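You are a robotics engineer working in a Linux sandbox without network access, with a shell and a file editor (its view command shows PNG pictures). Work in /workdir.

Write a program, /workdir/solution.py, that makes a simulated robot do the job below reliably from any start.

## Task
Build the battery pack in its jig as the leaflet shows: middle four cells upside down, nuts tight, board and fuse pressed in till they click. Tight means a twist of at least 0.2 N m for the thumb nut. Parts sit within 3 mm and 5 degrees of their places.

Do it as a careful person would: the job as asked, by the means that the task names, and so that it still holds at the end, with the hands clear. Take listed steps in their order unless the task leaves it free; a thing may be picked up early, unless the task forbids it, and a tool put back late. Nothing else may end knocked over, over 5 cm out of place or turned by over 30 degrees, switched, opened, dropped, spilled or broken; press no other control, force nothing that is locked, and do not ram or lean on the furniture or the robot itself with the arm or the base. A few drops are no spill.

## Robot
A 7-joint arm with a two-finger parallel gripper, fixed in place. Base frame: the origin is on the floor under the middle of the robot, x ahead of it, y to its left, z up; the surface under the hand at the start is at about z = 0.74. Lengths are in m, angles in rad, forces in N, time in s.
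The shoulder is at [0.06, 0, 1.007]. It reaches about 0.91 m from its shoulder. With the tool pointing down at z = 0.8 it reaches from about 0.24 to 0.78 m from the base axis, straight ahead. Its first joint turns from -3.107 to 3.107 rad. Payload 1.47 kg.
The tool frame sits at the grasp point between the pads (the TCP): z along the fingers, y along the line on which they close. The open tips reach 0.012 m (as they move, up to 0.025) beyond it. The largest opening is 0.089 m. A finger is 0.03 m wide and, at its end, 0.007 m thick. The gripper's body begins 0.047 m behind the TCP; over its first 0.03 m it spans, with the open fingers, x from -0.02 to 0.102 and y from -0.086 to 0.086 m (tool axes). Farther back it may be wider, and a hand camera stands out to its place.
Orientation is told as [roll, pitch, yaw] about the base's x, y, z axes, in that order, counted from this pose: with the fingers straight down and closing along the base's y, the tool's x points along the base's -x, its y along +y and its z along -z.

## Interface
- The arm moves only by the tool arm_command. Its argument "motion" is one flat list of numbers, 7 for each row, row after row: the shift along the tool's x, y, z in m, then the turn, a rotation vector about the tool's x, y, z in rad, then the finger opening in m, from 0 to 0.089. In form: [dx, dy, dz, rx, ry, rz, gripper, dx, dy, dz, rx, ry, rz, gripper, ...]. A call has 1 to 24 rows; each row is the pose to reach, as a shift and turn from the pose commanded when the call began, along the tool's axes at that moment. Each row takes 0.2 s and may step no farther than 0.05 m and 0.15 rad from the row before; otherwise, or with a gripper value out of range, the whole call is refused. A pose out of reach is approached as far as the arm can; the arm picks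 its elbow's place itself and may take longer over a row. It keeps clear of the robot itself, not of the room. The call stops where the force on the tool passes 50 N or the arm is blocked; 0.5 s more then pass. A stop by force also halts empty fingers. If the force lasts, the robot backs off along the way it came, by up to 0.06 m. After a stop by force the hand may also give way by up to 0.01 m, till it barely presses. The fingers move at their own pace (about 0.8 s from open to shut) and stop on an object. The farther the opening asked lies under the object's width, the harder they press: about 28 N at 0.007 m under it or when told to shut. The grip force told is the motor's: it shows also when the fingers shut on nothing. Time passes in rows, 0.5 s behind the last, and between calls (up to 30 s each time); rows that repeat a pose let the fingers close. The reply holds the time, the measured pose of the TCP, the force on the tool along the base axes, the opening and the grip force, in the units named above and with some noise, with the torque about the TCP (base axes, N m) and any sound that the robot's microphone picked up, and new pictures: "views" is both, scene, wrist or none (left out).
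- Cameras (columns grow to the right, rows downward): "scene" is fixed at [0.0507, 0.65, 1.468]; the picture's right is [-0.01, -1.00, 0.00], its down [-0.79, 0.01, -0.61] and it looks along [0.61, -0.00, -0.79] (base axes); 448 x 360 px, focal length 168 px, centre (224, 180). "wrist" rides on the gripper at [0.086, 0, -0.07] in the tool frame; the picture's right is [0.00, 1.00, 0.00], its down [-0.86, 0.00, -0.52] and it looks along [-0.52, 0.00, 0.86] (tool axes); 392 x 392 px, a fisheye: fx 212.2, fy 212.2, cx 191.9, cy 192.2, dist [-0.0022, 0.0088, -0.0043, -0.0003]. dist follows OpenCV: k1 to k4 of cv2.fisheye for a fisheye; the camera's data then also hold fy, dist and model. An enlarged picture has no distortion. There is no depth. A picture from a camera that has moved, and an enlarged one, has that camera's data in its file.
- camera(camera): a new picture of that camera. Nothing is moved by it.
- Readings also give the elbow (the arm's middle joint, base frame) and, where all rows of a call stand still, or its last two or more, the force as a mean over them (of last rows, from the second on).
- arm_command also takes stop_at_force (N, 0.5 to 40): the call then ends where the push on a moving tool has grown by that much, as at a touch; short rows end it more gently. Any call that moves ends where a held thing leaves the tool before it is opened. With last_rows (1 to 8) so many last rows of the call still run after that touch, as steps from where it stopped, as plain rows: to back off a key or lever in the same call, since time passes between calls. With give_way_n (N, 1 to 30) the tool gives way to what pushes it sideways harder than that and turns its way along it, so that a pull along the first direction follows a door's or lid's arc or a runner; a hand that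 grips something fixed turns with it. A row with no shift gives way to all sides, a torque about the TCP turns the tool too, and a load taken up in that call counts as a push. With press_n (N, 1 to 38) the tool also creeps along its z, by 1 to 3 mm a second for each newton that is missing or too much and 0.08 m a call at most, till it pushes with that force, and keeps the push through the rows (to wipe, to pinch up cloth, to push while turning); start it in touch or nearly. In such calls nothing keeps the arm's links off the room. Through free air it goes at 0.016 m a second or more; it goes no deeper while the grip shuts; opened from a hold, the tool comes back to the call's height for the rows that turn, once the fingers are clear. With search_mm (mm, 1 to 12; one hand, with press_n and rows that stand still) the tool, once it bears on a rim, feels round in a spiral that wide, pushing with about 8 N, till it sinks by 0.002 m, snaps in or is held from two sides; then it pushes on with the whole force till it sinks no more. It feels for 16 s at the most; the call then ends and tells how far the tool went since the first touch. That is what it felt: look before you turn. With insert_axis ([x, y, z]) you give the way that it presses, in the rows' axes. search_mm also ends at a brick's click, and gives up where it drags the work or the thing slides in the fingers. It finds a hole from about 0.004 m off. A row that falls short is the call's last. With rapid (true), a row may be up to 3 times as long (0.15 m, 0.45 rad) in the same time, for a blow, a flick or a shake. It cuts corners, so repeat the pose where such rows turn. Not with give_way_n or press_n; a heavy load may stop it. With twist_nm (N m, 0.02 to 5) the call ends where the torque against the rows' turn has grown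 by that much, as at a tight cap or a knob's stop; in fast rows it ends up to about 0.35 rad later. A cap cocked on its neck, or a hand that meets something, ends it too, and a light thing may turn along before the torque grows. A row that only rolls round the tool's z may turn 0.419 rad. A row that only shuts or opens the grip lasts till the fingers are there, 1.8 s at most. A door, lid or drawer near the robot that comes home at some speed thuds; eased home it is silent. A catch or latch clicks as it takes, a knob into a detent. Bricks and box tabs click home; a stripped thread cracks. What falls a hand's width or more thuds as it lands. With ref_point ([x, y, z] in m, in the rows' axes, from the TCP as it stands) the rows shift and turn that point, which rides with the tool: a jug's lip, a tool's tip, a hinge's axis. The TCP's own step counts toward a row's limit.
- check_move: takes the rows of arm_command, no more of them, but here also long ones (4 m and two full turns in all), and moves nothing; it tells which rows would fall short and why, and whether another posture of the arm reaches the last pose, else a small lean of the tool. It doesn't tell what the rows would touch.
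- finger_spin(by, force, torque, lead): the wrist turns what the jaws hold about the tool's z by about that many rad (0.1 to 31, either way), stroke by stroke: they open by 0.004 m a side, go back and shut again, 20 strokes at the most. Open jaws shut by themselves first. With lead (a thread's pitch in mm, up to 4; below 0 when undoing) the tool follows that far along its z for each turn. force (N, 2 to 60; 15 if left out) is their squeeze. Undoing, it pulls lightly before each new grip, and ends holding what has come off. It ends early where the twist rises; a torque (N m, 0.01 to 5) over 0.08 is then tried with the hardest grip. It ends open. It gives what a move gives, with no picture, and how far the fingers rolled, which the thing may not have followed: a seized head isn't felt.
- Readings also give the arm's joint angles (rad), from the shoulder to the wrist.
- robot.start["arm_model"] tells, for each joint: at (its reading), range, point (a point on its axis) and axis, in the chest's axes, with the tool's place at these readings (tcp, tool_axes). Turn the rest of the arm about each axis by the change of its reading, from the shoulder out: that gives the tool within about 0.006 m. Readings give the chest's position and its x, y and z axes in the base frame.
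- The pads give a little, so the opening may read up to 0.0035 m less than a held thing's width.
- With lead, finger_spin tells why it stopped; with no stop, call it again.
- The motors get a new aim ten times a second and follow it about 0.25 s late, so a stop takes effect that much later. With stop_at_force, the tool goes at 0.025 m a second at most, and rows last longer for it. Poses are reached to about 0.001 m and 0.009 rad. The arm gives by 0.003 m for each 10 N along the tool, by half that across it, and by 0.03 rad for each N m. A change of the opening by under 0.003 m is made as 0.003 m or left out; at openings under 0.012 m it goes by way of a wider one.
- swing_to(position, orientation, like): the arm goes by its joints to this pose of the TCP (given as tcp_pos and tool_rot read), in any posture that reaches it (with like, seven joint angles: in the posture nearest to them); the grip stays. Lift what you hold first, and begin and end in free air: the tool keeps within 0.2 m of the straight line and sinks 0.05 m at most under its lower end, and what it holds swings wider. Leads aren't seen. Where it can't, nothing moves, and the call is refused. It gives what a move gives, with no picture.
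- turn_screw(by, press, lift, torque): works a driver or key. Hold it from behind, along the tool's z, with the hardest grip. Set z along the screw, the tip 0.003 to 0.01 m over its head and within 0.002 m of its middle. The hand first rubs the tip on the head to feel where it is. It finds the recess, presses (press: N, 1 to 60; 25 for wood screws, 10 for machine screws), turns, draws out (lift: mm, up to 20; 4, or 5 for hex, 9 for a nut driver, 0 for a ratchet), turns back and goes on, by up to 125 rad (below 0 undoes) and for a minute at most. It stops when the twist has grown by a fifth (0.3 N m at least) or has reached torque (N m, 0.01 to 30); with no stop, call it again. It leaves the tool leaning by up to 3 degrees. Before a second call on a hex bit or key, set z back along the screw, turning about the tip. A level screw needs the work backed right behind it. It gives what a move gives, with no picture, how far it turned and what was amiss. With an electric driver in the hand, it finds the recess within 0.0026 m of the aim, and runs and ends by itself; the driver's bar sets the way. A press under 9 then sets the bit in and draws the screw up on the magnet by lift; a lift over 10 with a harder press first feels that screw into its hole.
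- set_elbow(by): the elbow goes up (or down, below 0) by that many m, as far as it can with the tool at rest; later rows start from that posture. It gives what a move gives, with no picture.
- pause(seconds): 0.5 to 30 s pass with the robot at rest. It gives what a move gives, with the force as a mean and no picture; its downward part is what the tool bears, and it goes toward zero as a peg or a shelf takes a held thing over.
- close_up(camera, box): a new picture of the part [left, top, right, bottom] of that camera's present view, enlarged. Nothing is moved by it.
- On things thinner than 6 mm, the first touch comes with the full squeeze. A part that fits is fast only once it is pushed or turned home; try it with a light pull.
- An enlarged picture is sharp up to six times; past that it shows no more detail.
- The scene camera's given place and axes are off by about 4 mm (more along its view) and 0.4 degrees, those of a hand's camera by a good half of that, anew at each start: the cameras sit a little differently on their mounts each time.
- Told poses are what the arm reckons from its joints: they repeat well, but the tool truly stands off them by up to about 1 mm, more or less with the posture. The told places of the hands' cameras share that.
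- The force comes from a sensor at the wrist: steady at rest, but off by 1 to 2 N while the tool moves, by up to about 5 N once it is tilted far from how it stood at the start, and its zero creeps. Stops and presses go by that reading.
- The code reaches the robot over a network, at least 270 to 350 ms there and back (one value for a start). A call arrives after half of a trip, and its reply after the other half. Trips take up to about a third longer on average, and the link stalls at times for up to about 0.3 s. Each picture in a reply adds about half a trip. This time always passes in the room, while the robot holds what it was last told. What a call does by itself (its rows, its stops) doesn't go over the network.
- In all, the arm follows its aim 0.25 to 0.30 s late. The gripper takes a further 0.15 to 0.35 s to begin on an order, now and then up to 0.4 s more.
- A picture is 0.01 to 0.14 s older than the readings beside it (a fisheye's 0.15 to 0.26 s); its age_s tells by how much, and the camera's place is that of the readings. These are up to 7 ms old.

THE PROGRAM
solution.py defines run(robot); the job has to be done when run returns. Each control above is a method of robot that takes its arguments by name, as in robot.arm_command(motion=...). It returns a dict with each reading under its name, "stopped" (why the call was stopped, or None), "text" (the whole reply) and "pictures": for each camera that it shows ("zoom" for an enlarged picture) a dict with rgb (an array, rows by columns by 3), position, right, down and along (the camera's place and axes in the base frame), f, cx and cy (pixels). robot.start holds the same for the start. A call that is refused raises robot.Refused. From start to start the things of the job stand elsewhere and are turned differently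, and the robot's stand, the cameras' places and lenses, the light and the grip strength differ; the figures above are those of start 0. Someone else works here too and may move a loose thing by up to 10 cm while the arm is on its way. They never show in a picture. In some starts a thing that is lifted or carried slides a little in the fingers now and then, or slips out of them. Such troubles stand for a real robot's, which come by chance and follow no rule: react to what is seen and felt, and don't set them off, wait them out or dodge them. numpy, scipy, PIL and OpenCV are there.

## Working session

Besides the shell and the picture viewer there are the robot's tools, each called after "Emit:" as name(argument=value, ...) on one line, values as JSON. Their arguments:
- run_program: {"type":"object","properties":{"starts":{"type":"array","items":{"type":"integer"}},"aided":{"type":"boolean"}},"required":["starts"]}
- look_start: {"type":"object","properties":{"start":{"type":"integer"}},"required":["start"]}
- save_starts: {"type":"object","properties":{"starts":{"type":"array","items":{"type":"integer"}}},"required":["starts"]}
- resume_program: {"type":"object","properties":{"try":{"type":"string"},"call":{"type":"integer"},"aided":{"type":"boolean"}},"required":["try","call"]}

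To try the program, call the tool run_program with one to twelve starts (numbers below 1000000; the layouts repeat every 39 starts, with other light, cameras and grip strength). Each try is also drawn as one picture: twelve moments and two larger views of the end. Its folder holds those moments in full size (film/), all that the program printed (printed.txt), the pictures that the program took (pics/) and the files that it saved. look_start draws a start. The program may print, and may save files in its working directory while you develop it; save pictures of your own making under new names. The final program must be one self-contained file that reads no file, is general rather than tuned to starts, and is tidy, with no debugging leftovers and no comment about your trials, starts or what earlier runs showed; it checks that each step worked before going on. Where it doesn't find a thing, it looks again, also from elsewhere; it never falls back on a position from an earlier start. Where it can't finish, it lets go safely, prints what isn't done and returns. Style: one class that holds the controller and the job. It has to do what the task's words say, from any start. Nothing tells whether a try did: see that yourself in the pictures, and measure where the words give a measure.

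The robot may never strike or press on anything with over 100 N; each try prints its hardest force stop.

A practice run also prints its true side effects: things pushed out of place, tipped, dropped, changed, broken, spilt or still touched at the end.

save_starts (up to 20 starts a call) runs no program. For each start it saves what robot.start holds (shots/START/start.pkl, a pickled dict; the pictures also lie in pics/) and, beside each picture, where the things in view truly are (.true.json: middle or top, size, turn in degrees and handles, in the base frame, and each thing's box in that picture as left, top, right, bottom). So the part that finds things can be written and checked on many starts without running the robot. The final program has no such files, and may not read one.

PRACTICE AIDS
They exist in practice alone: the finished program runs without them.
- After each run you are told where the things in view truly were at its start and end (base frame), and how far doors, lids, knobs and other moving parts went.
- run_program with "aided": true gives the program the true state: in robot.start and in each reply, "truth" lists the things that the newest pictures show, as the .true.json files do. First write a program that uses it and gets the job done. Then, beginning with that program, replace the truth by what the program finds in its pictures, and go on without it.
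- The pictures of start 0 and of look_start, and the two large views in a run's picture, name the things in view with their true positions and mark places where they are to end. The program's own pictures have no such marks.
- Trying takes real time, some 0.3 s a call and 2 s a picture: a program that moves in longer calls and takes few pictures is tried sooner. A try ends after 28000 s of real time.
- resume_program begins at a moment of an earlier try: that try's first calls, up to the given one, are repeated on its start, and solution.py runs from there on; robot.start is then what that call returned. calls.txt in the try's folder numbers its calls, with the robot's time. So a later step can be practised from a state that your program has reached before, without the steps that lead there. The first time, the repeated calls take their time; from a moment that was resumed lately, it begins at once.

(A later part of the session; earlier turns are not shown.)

```bash
cd /workdir && cat src/5_see.py src/2_parts.py
```

```text
    # ------------------------------------------------------------ looking

    def view_of(self, picture):
        self.tool = camera_pose(picture) @ inv(self.mount)
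        if self.held:
            self.held.pose = self.tool @ inv(self.grasp.tool)
        view = make_view(picture, camera_pose(picture) @ self.mount_error)
        view.blockers = [(None, self.tool, hand_solids(self.gap))]
        view.blockers += [(thing, thing.pose, thing.part.solids) for thing in self.things]
        return view

    def close_up(self, points):
        """An enlarged view of the place of these points."""
        pixels = project(make_view(self.lens, self.tool @ self.mount @ self.mount_error), points)
        size = len(self.lens["rgb"])
        half = np.clip(np.ptp(pixels, axis=0).max() / 2 + 10, size / 12, size / 2 - 30)
        middle = np.clip((pixels.min(0) + pixels.max(0)) / 2, half, size - half)
        reply = self.robot.close_up(camera="wrist", box=[int(v) for v in (*middle - half, *middle + half)])
        return self.view_of(reply["pictures"]["zoom"])

    def viewpoint(self, target, heading, tilt, distance):
        """The tool's pose at which the camera looks at a point from this far."""
        tool = tool_pose(0, 0, 0, heading, tilt)
        return pose(*(target - apply(tool @ self.mount, [0, 0, distance]))) @ tool

    def viewpoints(self, target, distance):
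        """The free poses from which the camera looks down at a point, the handiest first."""
        tools = [self.viewpoint(target, heading_of(self.aim) + turn, tilt, distance)
                 for tilt in (15, 0, 30, 45, 60) for turn in sorted(wrap(turns(12)), key=abs)]
        tools = [tool for tool in tools if self.reaches(tool) and self.is_clear([tool], 0.015)]
        if not tools:
            raise RuntimeError("a thing lies where it can't be looked at")
        return tools

    def covered(self, view):
        """The pixels that show the hand, its load or the fisheye's rim."""
        size = len(view.image)
        steps = np.arange(1.5, size, 4)
        pixels, eye = np.stack(np.meshgrid(steps, steps), -1), view.camera[:3, 3]
        far = apply(view.camera, 0.5 * rays(view, pixels))
        mask = norm(pixels - view.centre, axis=-1) > view.f[0]
        for thing, T, solids in view.blockers:
            if thing is None or thing is self.held:
                for solid in solids:
                    mask |= hides(solid, apply(inv(T), eye), apply(inv(T), far))
        mask = cv2.resize(mask.astype(np.uint8), (size, size), interpolation=cv2.INTER_NEAREST)
        return cv2.dilate(mask, np.ones((7, 7), np.uint8)) > 0

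    def look(self, picture=None):
        """Takes a picture and brings the map up to date with it."""
        view = self.view_of(picture or self.robot.camera(camera="wrist")["pictures"]["wrist"])
        view.plan = plan_of(view, self.covered(view))
        seen = np.argwhere(view.plan[::2, ::2] == MAT) * 2 * MM - PLAN_REACH + view.camera[:2, 3]
        self.mat[self.on_map(seen)] = True
        view.blockers = [entry for entry in view.blockers if not entry[0] or not self.is_loose(entry[0])]
        for part in SOUGHT:
            if part is not JIG or not self.jig:
                self.update(view, part)
                view.blockers += [(thing, thing.pose, part.solids) for thing in self.loose(part)]
        return view

    def on_map(self, places):
        return tuple(np.clip((places + MAP_REACH) / MAP_STEP, 0, len(self.mat) - 1).astype(int).T)

    def is_loose(self, thing):
        return not thing.in_pack and thing is not self.held

    def loose(self, part):
        return [thing for thing in self.things if thing.part is part and self.is_loose(thing)]

    def add(self, part, T, score=1.0):
        self.things.append(SimpleNamespace(part=part, pose=T, score=score, doubts=0, in_pack=False))
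        return self.things[-1]

    def forget(self, thing):
        self.things = [other for other in self.things if other is not thing]

    def update(self, view, part):
        """Moves, adds and drops the map's things of one kind by what a view shows."""
        found = []
        for score, T in candidates(view, part, TABLE + 0.018 * (part is LID), 0.45):
            T = self.grounded(view, part, T)
            anchors = apply(T, part.marks[0][0]) + [0, 0, 0.002]
            if (in_sight(view, anchors) & steep(view, anchors, 1.4)).mean() > 0.6 and not self.clashes(part, T):
                found.append((score, T))
        middle, size = part.corners.mean(0), np.ptp(part.corners, axis=0)[:2].max()
        for thing in self.loose(part):
            away = [norm(apply(T, middle) - apply(thing.pose, middle)) for _, T in found]
            if away and min(away) < max(0.012, 0.15 * size):
                score, T = found.pop(int(np.argmin(away)))
                if score > part.sure and (score > thing.score or min(away) > 0.0035):
                    thing.pose, thing.score = self.refined(view, thing, T), score
            elif part not in FIXED and (self.in_plain_sight(view, thing) or self.clashes(part, thing.pose)):
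                self.forget(thing)
                self.trace_('gone', thing)  #DBG
        for score, T in found:
            if score > part.sure:
                thing = self.add(part, T, score)
                thing.pose = self.refined(view, thing, T)
                self.trace_('new', thing)  #DBG
        for thing in sorted(self.loose(part), key=lambda thing: -thing.score)[1:] if part in FIXED else ():
            self.forget(thing)
        for lid in self.loose(LID) if part is LID else ():
            rest = (self.loose(REST) or [self.add(REST, lid.pose)])[0]
            rest.pose = lid.pose if apart(rest.pose, lid.pose) < 0.015 else rest.pose

    def clashes(self, part, T):
        """Whether a part at this pose would stand inside a big thing that stays put, or is a piece of another."""
        if part in FIXED or part is LID:
            return False
        if part is TUMBLED and any(norm(apply(thing.pose, points)[:, :2] - T[:2, 3], axis=1).min() < 0.023
                                   for thing in self.things for points, colours in thing.part.marks[:1]
                                   if colours & (RED | ORANGE) and thing.part is not TUMBLED):
            return True
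        points = apply(T, part.skin)
        inside = [distance_to(solid, apply(inv(thing.pose), points)) < 0 for thing in self.things
                  if thing.part in FIXED and (thing.part, part) != (TRAY, CELL) for solid in thing.part.solids]
        return np.any(inside, 0).mean() > 0.15

    def refined(self, view, thing, T):
        return fit([view], thing, T, ON_SURFACE, 0.005)[0] if len(thing.part.skin) > 100 else T

    def in_plain_sight(self, view, thing):
        points = apply(thing.pose, np.vstack([points for points, _ in thing.part.marks]))
        shown = on_plan(view, points[:, 0] + 1j * points[:, 1], points[:, 2]) > 0
        return (in_sight(view, points + [0, 0, 0.002], thing) & steep(view, points, 1.0) & shown).mean() > 0.95

    def grounded(self, view, part, T):
        """A pose on the table, moved along the line of sight onto what the thing lies on."""
        if part in FIXED or part is LID:
            return T
        eye, seen = view.camera[:3, 3], apply(T, part.marks[0][0]).mean(0)
        for carrier in [thing for kind in CARRIERS + (TRAY, REST) if kind is not part for thing in self.loose(kind)]:
            middle, half, _ = carrier.part.solids[0]
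            height = carrier.pose[2, 3] + middle[2] + half[2] - TABLE
            shift = (eye - seen) / (eye - seen)[2] * (0.004 if carrier.part is TRAY and part is CELL else height)
            if (np.abs(apply(inv(carrier.pose), seen + shift) - middle)[:2] < half[:2]).all():
                return pose(*shift) @ T
        return T

    def measure(self, thing):
        """Measures a loose thing in a close-up. Tells whether it is what the map takes it for."""
        part, T = thing.part, thing.pose
        view, guesses = self.close_up(apply(T, part.corners)), [T]
        if part is SHORT_STRIP:
            guesses.append(T @ CROSSWISE)
        if part is LYING_CELL:
            guesses = [max((T, T @ UPSIDE_DOWN), key=lambda T: shows(view, apply(T, BAND), DARK))]
        if part is LID:
            way = view.camera[:3, 3] - T[:3, 3]
            guesses = [pose(*way / way[2] * (TABLE + height - T[2, 3])) @ T for height in (0.018, 0)]
        T, share = max((best_fit(view, thing, guesses, ON_SURFACE, reach) for reach in (0.003, 0.007)),
                       key=lambda result: result[1])
        if share < 0.7:
            tilted, more = fit([view], thing, T, ANYHOW)
            T, share = (tilted, more) if more > share + 0.15 else (T, share)
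        self.debug('measure', view, thing, T, share)  #DBG
        if share > 0.5:
            thing.pose, thing.score = T, 2.0
        return share > 0.5

    def measure_tumbled(self, fuse):
        """Looks at a fuse from three sides and notes it as tumbled. Gives its body's axes; None if it is none."""
        middle = apply(fuse.pose, fuse.part.corners.mean(0))
        tools, views = self.viewpoints(middle, 0.19), []
        self.opening = OPEN
        for _ in range(3):
            self.travel(max(tools, key=lambda tool: min((apart(tool @ self.mount, v.camera) for v in views), default=0)))
            views.append(self.close_up(middle + grid((-25, 25), (-25, 25), [0])))
        T, miss = min((fit_block(views, FUSE_BODY, colours, middle) for colours in (ORANGE, ORANGE | YELLOW)),
                      key=lambda result: result[1])
        print('   tumbled', self.robot.n, T[:3].round(3).tolist(), miss)  #DBG
        if miss > MM:
            fuse.doubts += 1
            return None
        self.things = [thing for thing in self.things if thing.part not in (FUSE, TUMBLED)] + [fuse]
        fuse.part, fuse.pose = TUMBLED, pose(*T[:3, 3])
        return T[:3, :3].T

    def check_hold(self):
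        """Looks at the held thing and corrects where it is taken to sit in the fingers."""
        view = self.close_up(apply(self.held.pose, self.held.part.corners))
        pinch = self.tool @ pose(z=tip_of(self.gap) - 0.006)
        slacks = ([0.0005, 0.0003, 0.0005, 0.003, 0.006, 0.004], [0.003, 0.0005, 0.004, 0.03, 0.1, 0.01])
        T, share = fit([view], self.held, self.held.pose, slacks[0], 0.002, pinch)
        best = share + 0.15
        for slide, turn in product((0, 0.005), (0, 8, -8)) if share < 0.65 else ():
            guess = raised(pinch @ pitch(turn) @ inv(pinch) @ self.held.pose, -slide)
            slipped, more = fit([view], self.held, guess, slacks[1], 0.004, pinch)
            if more > best:
                T, share, best = slipped, more, more
        self.debug('hold', view, self.held, T, share, pinch)  #DBG
        self.held.pose, self.grasp = T, SimpleNamespace(tool=inv(T) @ self.tool, width=self.grasp.width)
        return share > 0.35

    def sits(self, thing, target):
        """Measures a thing in the pack in a close-up. Tells whether it is at its place."""
        view = self.close_up(apply(target, thing.part.corners))
        T, share = fit([view], thing, target, IN_PLACE, 0.002)
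        if share < 0.55:
            askew, more = fit([view], thing, target, ANYHOW, 0.006)
            T, share = (askew, more) if more > max(share + 0.2, 0.6) else (target, share)
        self.debug('sits', view, thing, T, share)  #DBG
        thing.pose, thing.score, middle = T, share, thing.part.corners.mean(0)
        if thing.part in (CELL, LYING_CELL):
            top = T if T[2, 2] > 0 else T @ UPSIDE_DOWN
            if (shows(view, apply(top, circle(6.8, 70, 16)), RED) > 0.25) != (T[2, 2] > 0):
                return False
        return share > SEEN and norm(apply(T - target, middle)) < 0.0027 and angle_between(T, target) < np.radians(4.5)

    def survey(self, wide=False):
        """Looks over the table from a fan of places; wide, also from others, near and far."""
        shoulder = self.arm.points[0, :2]
        out = self.jig.pose[:2, 3] - shoulder
        fan = [(turn, 0.52, 1.02, 20) for turn in (40, 20, 0, -20, -40)]
        if wide:
            fan = [(turn, radius, 0.98, tilt) for radius, tilt, turns_ in (
                (0.56, 20, range(-60, 61, 20)), (0.34, 0, range(70, -71, -28))) for turn in turns_]
        if wrap(self.joints[0] - np.arctan2(out[1], out[0])) < 0:
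            fan.reverse()
        for turn, radius, height, tilt in fan:
            azimuth = np.arctan2(out[1], out[0]) + np.radians(turn)
            tool = tool_pose(*shoulder + radius * np.array([np.cos(azimuth), np.sin(azimuth)]), height, azimuth, tilt)
            self.look_from(tool)

    def look_from(self, tool):
        if self.reaches(tool) and self.is_clear([tool], 0.025):
            with suppress(RuntimeError):
                self.travel(tool)
            self.look()

    def find_jig(self):
        """Looks for the jig, first where the mat shows, then farther and farther round."""
        self.look(self.lens)
        shoulder, searched = self.arm.points[0, :2], False
        for turn in (0, -20, 20, 0, -45, 45, -80, 80):
            known = [thing.pose[:2, 3] for thing in self.loose(JIG)] or np.argwhere(self.mat) * MAP_STEP - MAP_REACH
            out = (np.mean(known, 0) if len(known) else self.tool[:2, 3]) - shoulder
            azimuth = np.arctan2(out[1], out[0]) + np.radians(turn if searched or not self.loose(JIG) else 0)
            searched = bool(self.loose(JIG))
            self.look_from(tool_pose(*shoulder + 0.44 * np.array([np.cos(azimuth), np.sin(azimuth)]), 1.05, azimuth, 26))
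            if self.loose(JIG) and self.loose(LEAFLET):
                return
        if not self.loose(JIG):
            raise RuntimeError("the jig isn't to be seen")

    def calibrate(self):
        """Measures the jig from several sides, and with it how the camera sits on its mount."""
        jig = self.loose(JIG)[0]
        middle, views = apply(jig.pose, [0, 0, 0.03]), []
        out = middle[:2] - self.arm.points[0, :2]
        self.mount_error = np.eye(4)
        for turn, tilt in ((-2.7, 0), (-1.6, 0), (0, 30), (0, -12), (1.6, 0), (2.7, 0)):
            tool = self.viewpoint(middle, np.arctan2(out[1], out[0]) + turn, tilt, 0.25)
            if self.reaches(tool) and self.is_clear([tool], 0.02):
                self.travel(tool)
                views.append(self.close_up(apply(jig.pose, grid((-112, 112), (-28, 28), [26]))))
        T, error, share = fit_mount(views, jig)
        for view in views[2:3]: self.debug('jig', view, jig, T, share)  #DBG
        if len(views) < 3 or share < 0.6:
            raise RuntimeError("the jig couldn't be measured")
        self.things = [thing for thing in self.things if thing.part in FIXED and thing.part is not REST]
        self.jig, self.mount_error, jig.pose, jig.in_pack = jig, error, T, True

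# ---------------------------------------------------------------- the parts
#
# A part has marks (points, with the colours that they show) to find it by, and edges to measure it
# by. An edge point is a row: place, tangent, outward direction and the colour step that is expected
# from outside to inside (ANY where it isn't known). All sizes here are in mm.

MAT, GREY, DARK, RED, ORANGE, YELLOW, BLUE, TEAL, OTHER = (1 << k for k in range(9))
ANY = np.zeros(3)
BRIGHTER = np.ones(3) / 3
REDDER = np.array([1.0, -0.6, -0.4])
BLUER = np.array([0.0, -1.0, 1.0])
PALER = np.array([0.0, 0.4, 0.6])

POCKETS = [(x, y) for x in np.arange(-62.5, 63, 25) for y in (12.5, -12.5)]
STUDS = (-96, 96)


def but(colours):
    return 511 & ~colours


def circle(radius, z, count=8):
    return np.c_[radius * np.cos(turns(count)), radius * np.sin(turns(count)), np.full(count, z)] * MM


def border(hx, hy, z, nx, ny):
    return np.vstack([grid(np.linspace(-hx, hx, nx), (-hy, hy), [z]),
                      grid((-hx, hx), np.linspace(-hy, hy, ny + 2)[1:-1], [z])])


def edge_rows(points, tangent, outward, step):
    return np.hstack([np.broadcast_to(v, points.shape) for v in (points * MM, tangent, outward, step)])


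def line(a, b, outward, step, count):
    a, b = np.array(a, float), np.array(b, float)
    points = a + np.outer(np.arange(1, count + 1) / (count + 1), b - a)
    return edge_rows(points, (b - a) / norm(b - a), outward, step)


def ring(x, y, z, radius, step, count=16):
    out = circle(1 / MM, 0, count)
    return edge_rows(out * radius + [x, y, z], np.cross([0, 0, 1], out), out, step)


def rect(x0, x1, y0, y1, z, step, nx, ny):
    return np.vstack([line((x0, y0, z), (x1, y0, z), (0, -1, 0), step, nx),
                      line((x0, y1, z), (x1, y1, z), (0, 1, 0), step, nx),
                      line((x0, y0, z), (x0, y1, z), (-1, 0, 0), step, ny),
                      line((x1, y0, z), (x1, y1, z), (1, 0, 0), step, ny)])


def outline(low, high, eye, step, counts):
    """The edges of a block that stand against the background; counts for those along x, y and z."""
    ends, rows = np.array([low, high], float), [np.zeros((0, 12))]
    for k in np.nonzero(counts)[0]:
        i, j = (k + 1) % 3, (k + 2) % 3
        for si, sj in ((0, 0), (0, 1), (1, 0), (1, 1)):
            a, b, out = ends[0].copy(), ends[1].copy(), np.zeros(3)
            a[i] = b[i] = ends[si, i]
            a[j] = b[j] = ends[sj, j]
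            out[i], out[j] = 2 * si - 1, 2 * sj - 1
            if ((eye - a)[i] * out[i] > 0) != ((eye - a)[j] * out[j] > 0):
                rows.append(line(a, b, out, step, counts[k]))
    return np.vstack(rows)


def flanks(x, y, z0, z1, radius, eye, step, count):
    """The two lines along which an upright cylinder stands against the background."""
    way = eye[:2] - [x, y]
    if norm(way) < 1.5 * radius:
        return np.zeros((0, 12))
    angles = np.arctan2(way[1], way[0]) + np.array([-1, 1]) * np.arccos(radius / norm(way))
    outs = np.c_[np.cos(angles), np.sin(angles), [0, 0]]
    return np.vstack([line(o * radius + [x, y, z0], o * radius + [x, y, z1], o, step, count) for o in outs])


def facing(rows, eye):
    return rows[((eye * MM - rows[:, :3]) * rows[:, 6:9]).sum(1) > 0]


def jig_edges(eye):
    rows = [rect(104, 111, -26, 26, 25.8, REDDER, 2, 14)]
    rows += [ring(x, y, 25.8, 12.1, -BRIGHTER, 12) for x, y in POCKETS]
    for k, x in zip((-1, 1), STUDS):
        rows += [flanks(x, 0, 68, 90, 2.9, eye, ANY, 6), ring(x, 0, 62.8, 5.9, ANY, 12),
                 line((-105, 28 * k, 25.8), (105, 28 * k, 25.8), (0, k, 0), ANY, 20)]
    return rows


def cell_end(z, plus):
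    if plus:
        return [ring(0, 0, z, 9.55, REDDER, 24), ring(0, 0, z, 4.3, PALER, 12)]
    return [ring(0, 0, z, 7.2, BRIGHTER, 24)]


def cell_edges(eye):
    band = facing(ring(0, 0, 9.65, 10.45, PALER, 20), eye)
    band[:, 6:9] = 0, 0, -1
    rows = [flanks(0, 0, 2, 68, 10.45, eye, ANY, 14), band]
    for z, plus, seen in ((69.6, True, eye[2] > 80), (0.4, False, eye[2] < -10)):
        rows += cell_end(z, plus) if seen else [facing(ring(0, 0, z, 10.3, ANY, 24), eye)]
    return rows


def upper_edges(eye):
    return [outline((-112, -28, 0), (112, 28, 14), eye, ANY, (24, 8, 0)),
            rect(104, 111, -26, 26, 14, REDDER, 2, 12),
            rect(-75, 23.8, -25, 25, 14, ANY, 10, 8), rect(26.2, 75, -25, 25, 14, ANY, 5, 8),
            *[ring(x, 0, 14, 3.55, ANY, 10) for x in STUDS]]


def strip_edges(eye, half):
    rows = [rect(-half, half, -23.9, 23.9, 1.4, REDDER, int(half / 2), 12)]
    if abs(eye[1]) > 0.1 * eye[2]:
        y = np.sign(eye[1])
        rows += [line((-5.5, y, 20), (5.5, y, 20), (0, 0, 1), -BRIGHTER, 8),
                 line((8 * y, y, 4), (8 * y, y, 17), (y, 0, 0), -BRIGHTER, 6),
                 line((-8 * y, y, 4), (-8 * y, y, 17), (-y, 0, 0), -BRIGHTER, 6)]
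    return rows


def lid_edges(eye):
    return [outline((-112, -28, 0), (112, 28, 5), eye, ANY, (24, 8, 0)),
            rect(105, 111, -26, 26, 5, np.array([0, -1, 0]), 2, 12),
            *[rect(x - 9.6, x + 9.6, -2.6, 2.6, 5, ANY, 6, 2) for x in (-25, 50)],
            *[ring(x, 0, 5, 3.55, ANY, 10) for x in STUDS]]


def nut_edges(eye):
    return [ring(0, 0, 15, 12.1, ANY, 28), ring(0, 0, 15, 3.35, ANY, 14)]


def board_edges(eye):
    rows = [outline((-52, -22, 4), (52, 22, 5.6), eye, BLUER, (22, 10, 0))]
    rows += [line((-23, 13.1 * k, 18.8), (1, 13.1 * k, 18.8), (0, k, 0), BRIGHTER, 6) for k in (-1, 1)]
    rows += [rect(x - 8, x + 8, y - 0.8, y + 0.8, 10.8, np.array([1, 0, -0.3]), 4, 1)
             for x in (-37.5, 37.5) for y in (-3.5, 3.5)]
    return rows


def fuse_edges(eye):
    body = outline((-1.95, -9.15, 6.6), (1.95, 9.15, 14), eye, REDDER, (0, 10 * (eye[2] > 6), 4))
    head = outline((-2.7, -9.4, 16.7), (2.7, 9.4, 18.9), eye, REDDER, (0, 6, 0))
    rows = [body[body[:, 8] <= 0], head[head[:, 8] > 0]]
    for y in (-4.6, 4.6):
        blade = outline((-0.3, y - 2.65, 0), (0.3, y + 2.65, 6.5), eye, ANY, (0, 5, 3))
        blade = blade[blade[:, 8] <= 0]
        rows.append(blade[~hides(box(-2.1, 2.1, -9.3, 9.3, 6.5, 19), eye * MM, blade[:, :3])])
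    return rows


def leaflet_edges(eye):
    return [line((-215, 0, 2), (215, 0, 2), (0, -1, 0), BRIGHTER, 30),
            *[line((215 * k, 0, 2), (215 * k, 70, 133), (k, 0, 0), BRIGHTER, 10) for k in (-1, 1)]]


def part(name, edges, solids, marks, symmetry=1, rest=np.eye(4), grasps=(), rough=(), sure=0.74):
    """A kind of thing, resting in one way.

    symmetry is the number of equal turns about its z (0 where it is round), and rest its pose over
    the surface. Its grasps serve to put it into the pack, the rough ones only to move it about.
    It counts as seen where its marks agree with a picture by a share of sure.
    """
    points = np.vstack([skin(solid, 0.011) for solid in solids])
    return SimpleNamespace(name=name, edges=edges, solids=solids, marks=marks, symmetry=symmetry, rest=rest,
                           grasps=list(grasps), rough=list(rough), sure=sure, skin=points,
                           corners=np.array(list(product(*zip(points.min(0), points.max(0))))))


def strip(name, half):
    return part(name, lambda eye: strip_edges(eye, half),
                [box(-half, half, -24, 24, 0, 1.5), box(-8, 8, -1, 1, 0, 20)],
                [(border(half - 4, 20, 1.5, int(half / 5), 3), ORANGE),
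                 (grid((-half - 4, half + 4), (-16, -8, 0, 8, 16), [1.5]), but(ORANGE)),
                 (grid(np.linspace(6 - half, half - 6, 6), (-28, 28), [1.5]), but(ORANGE))], 2,
                grasps=top_grasps(2, 7, leans=TILTS),
                rough=top_grasps(2, 5, leans=FAR) + top_grasps(16, 4, leans=TILTS + FAR, frame=CROSSWISE))


def cell(name, marks, **more):
    return part(name, cell_edges, [box(-10.5, 10.5, -10.5, 10.5, 0, 70, 10.5)], marks, 0, **more)


TILTS = [(tilt, 0) for tilt in (0, 10, -10, 20, -20, 30)]
FAR = [(38, 0), (46, 0), (54, 0)]
ROLLS = [(tilt, roll) for roll in (4, -4, 8, -8) for tilt in (0, 12, -12, 24)]
CROSSWISE = pose(yaw=np.pi / 2)
UPSIDE_DOWN = pose(z=0.07, yaw=np.pi) @ pitch(180)
CELL_LYING = pose(z=0.0105) @ LYING @ pose(z=-0.035)
FUSE_LYING = pose(z=0.0022) @ pitch(87.5) @ pose(z=-0.012)
BAND = grid([-9], (-5.5, -2, 2, 5.5), (3, 6.5))
PLUS_END = [slant_grasp(21, tilt, 61, 7) for tilt in (60, 50, 65)]
MINUS_END = [slant_grasp(21, tilt, 61, 7, UPSIDE_DOWN) for tilt in (60, 50, 65)]

LEAFLET = part("leaflet", leaflet_edges,
               [box(-218, 218, 0.53 * z - 1, 160, z, z + 30) for z in range(0, 270, 30)],
               [(grid(np.linspace(-190, 190, 9), [4], [8]), GREY),
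                (np.vstack([grid((-207, 207), [0.53 * z], [z]) for z in (15, 35, 55, 75)]), GREY),
                (grid(np.linspace(-200, 200, 11), [-14], [0]), MAT),
                (np.vstack([grid((-230, 230), [0.53 * z - 4], [z]) for z in (5, 20, 35)]), MAT)])
JIG = part("jig", jig_edges,
           [box(-140, 140, -40, 40, -8, 5), box(-120, 120, -37, 37, 0, 12), box(-112, 112, -28, 28, 0, 26),
            *[box(x - 6, x + 6, -6, 6, 0, 63, 6) for x in STUDS],
            *[box(x - 3, x + 3, -3, 3, 0, 93, 3) for x in STUDS]],
           [(grid([107.5], (-20, -14, 14, 20), [26]), RED),
            (grid((-104, -84, 84), (-20, -14, 14, 20), [26]), DARK),
            (grid((-132, 132), (-14, -7, 7, 14), [0]), GREY | YELLOW),
            (grid((-90, -45, 0, 45, 90), (-56, 56), [5]), but(DARK))], rest=pose(z=0.008), sure=0.6)
TRAY = part("tray", lambda eye: [outline((-87, -66, 0), (87, 66, 21), eye, BRIGHTER, (20, 16, 0))],
            [box(-87, 87, -66, 66, 0, 21)],
            [(border(82, 61, 21, 7, 4), GREY | TEAL | RED), (grid((-42, 0, 42), (-21, 21), [21]), but(MAT)),
             (grid((-98, 98), (-40, -20, 0, 20, 40), [10]), but(GREY)),
             (grid((-60, -30, 0, 30, 60), (-77, 77), [10]), but(GREY))], 2, sure=0.7)
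REST = part("lid rest", lambda eye: [outline((-90, -20, -18), (150, 20, 0), eye, BRIGHTER, (24, 6, 0))],
            [box(-90, 150, -20, 20, -18, 0), box(115, 150, -20, 20, 0, 8)],
            [(grid(np.linspace(-84, 144, 12), (-14, 0, 14), [0]), GREY),
             (grid(np.linspace(-80, 140, 8), (-26, 26), [-5]), but(GREY)),
             (grid((-98, 158), (-10, 0, 10), [-5]), but(GREY))], rest=pose(z=0.018))
CELL = cell("cell", [(circle(6.5, 70), RED), (circle(13.5, 70), but(RED)), (grid([0], [0], (20, 35, 50)), but(MAT))],
            grasps=top_grasps(21, 59, headings=[0]) + top_grasps(21, 56, headings=[0], leans=TILTS[1::2]),
            rough=top_grasps(21, 52, headings=[0], leans=FAR), sure=0.9)
LYING_CELL = cell("lying cell", [(grid([-9], (-5, 0, 5), (63, 59, 13)), TEAL), (BAND, DARK),
                                 (grid([-10], [0], np.linspace(20, 52, 5)), TEAL | DARK | GREY),
                                 (np.vstack([grid([0], (-15, 15), (6, 20, 35, 50, 64)), grid([0], (-4, 4), (-9, 79))]),
                                  but(TEAL))],
                  rest=CELL_LYING, rough=top_grasps(21, 3, leans=TILTS + ROLLS, frame=inv(CELL_LYING)))
UPPER = part("upper cell holder", upper_edges,
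             [box(-112, 112, -28, 28, 0, 9.2), *[box(-112, 112, y, y + 3, 0, 14) for y in (-28, 25)],
              *[box(*ends, -28, 28, 0, 14) for ends in ((-112, -75), (23.8, 26.2), (75, 112))]],
             [(grid([107.5], (-20, -10, 0, 10, 20), [14]), RED),
              (grid((-106, -85, 85), (-21, -12, 12, 21), [14]), GREY),
              (grid((-50, -25, 0, 50), [0], [9]), GREY), (border(121, 37, 7, 8, 2), but(GREY))],
             grasps=top_grasps(56, 2, (0, 20, -20, 40, -40), leans=TILTS[:3] + ROLLS),
             rough=top_grasps(56, 2, (60, -60), leans=TILTS))
LID = part("clamp lid", lid_edges, [box(-112, 112, -28, 28, 0, 5)],
           [(grid([108], (-20, -10, 0, 10, 20), [5]), RED | ORANGE),
            (grid(np.linspace(-106, 96, 8), (-21, 21), [5]), YELLOW), (border(119, 35, 3, 8, 2), but(YELLOW))],
           grasps=top_grasps(56, -3, (0, 20, -20, 40, -40)) + top_grasps(56, 0.8, (0, 20, -20))
           + top_grasps(56, -6, (0, 30, -30), leans=TILTS[1:3] + ROLLS))
BOARD = part("circuit board", board_edges,
             [box(-52, 52, -22, 22, 0, 5.6), box(-23, 1, -13.1, 13.1, 0, 18.8), box(11, 21, -12, 12, 0, 14.8)],
             [(np.vstack([grid((-47, -36, 36, 47), (-17, 17), [5.6]), grid((-48, 48), (-10, 10), [5.6])]), BLUE),
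              (grid((-19, -11, -3), (-9, 0, 9), [17]), GREY), (grid([16], (-8, -3, 3, 8), [14.8]), DARK),
              (border(57, 27, 4, 6, 2), but(BLUE))],
             grasps=top_grasps(26.2, 8, [-11], leans=TILTS),
             rough=top_grasps(26.2, 7.5, [-11], leans=FAR + ROLLS)
             + [grasp for along, heading in ((-10, 0), (10, np.pi))
                for grasp in top_grasps(44, 7.5, [along], [heading], FAR[1:], pose(-0.001) @ CROSSWISE)])
LONG_STRIP, SHORT_STRIP = strip("long copper strip", 48.2), strip("short copper strip", 23.2)
NUT = part("thumb nut", nut_edges, [box(-13, 13, -13, 13, 0, 15, 13)],
           [(circle(8.5, 15, 10), YELLOW), (circle(17, 15, 10), but(YELLOW | GREY))], 0,
           grasps=top_grasps(26, 4, headings=[0]), rough=top_grasps(26, 2, headings=[0], leans=TILTS[1:] + FAR))
FUSE = part("fuse", fuse_edges, [box(-2.8, 2.8, -9.6, 9.6, 6.5, 19), box(-0.4, 0.4, -7.3, 7.3, 0, 6.5)],
            [(grid([-2], (-6.5, 0, 6.5), (9, 12.5, 16.5)), ORANGE), (grid([0], (-4.6, 4.6), (1.8, 3.6)), GREY),
             (grid([0], (-14, 14), (9, 12.5, 16)), but(ORANGE | RED)), (grid([0], (-5, 5), (1.5, 24)), but(ORANGE | RED))],
            2, FUSE_LYING, [slant_grasp(19, tilt, 13.5, 1.3) for tilt in (62, 57)],
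            top_grasps(19, 0.8, (1, 9, -7), leans=TILTS[:1], frame=inv(FUSE_LYING))
            + top_grasps(19, 0.8, [1], leans=TILTS[1:] + FAR, frame=inv(FUSE_LYING), deep=4), sure=0.9)
FUSE_BODY = np.array([2.4, 9.3, 6.2]) * MM
TUMBLED = part("tumbled fuse", lambda eye: [np.zeros((0, 12))], [box(-8, 8, -8, 8, -6, 6, 8)],
               [(circle(2.5, 0, 6), ORANGE), (circle(18, 0, 16), but(ORANGE | RED))], 1, pose(z=0.009), sure=0.95)

# Things are sought in this order: what may hide or carry another comes first.
SOUGHT = [LEAFLET, JIG, TRAY, CELL, UPPER, LID, REST, BOARD, LYING_CELL, LONG_STRIP, SHORT_STRIP, NUT, FUSE, TUMBLED]
```

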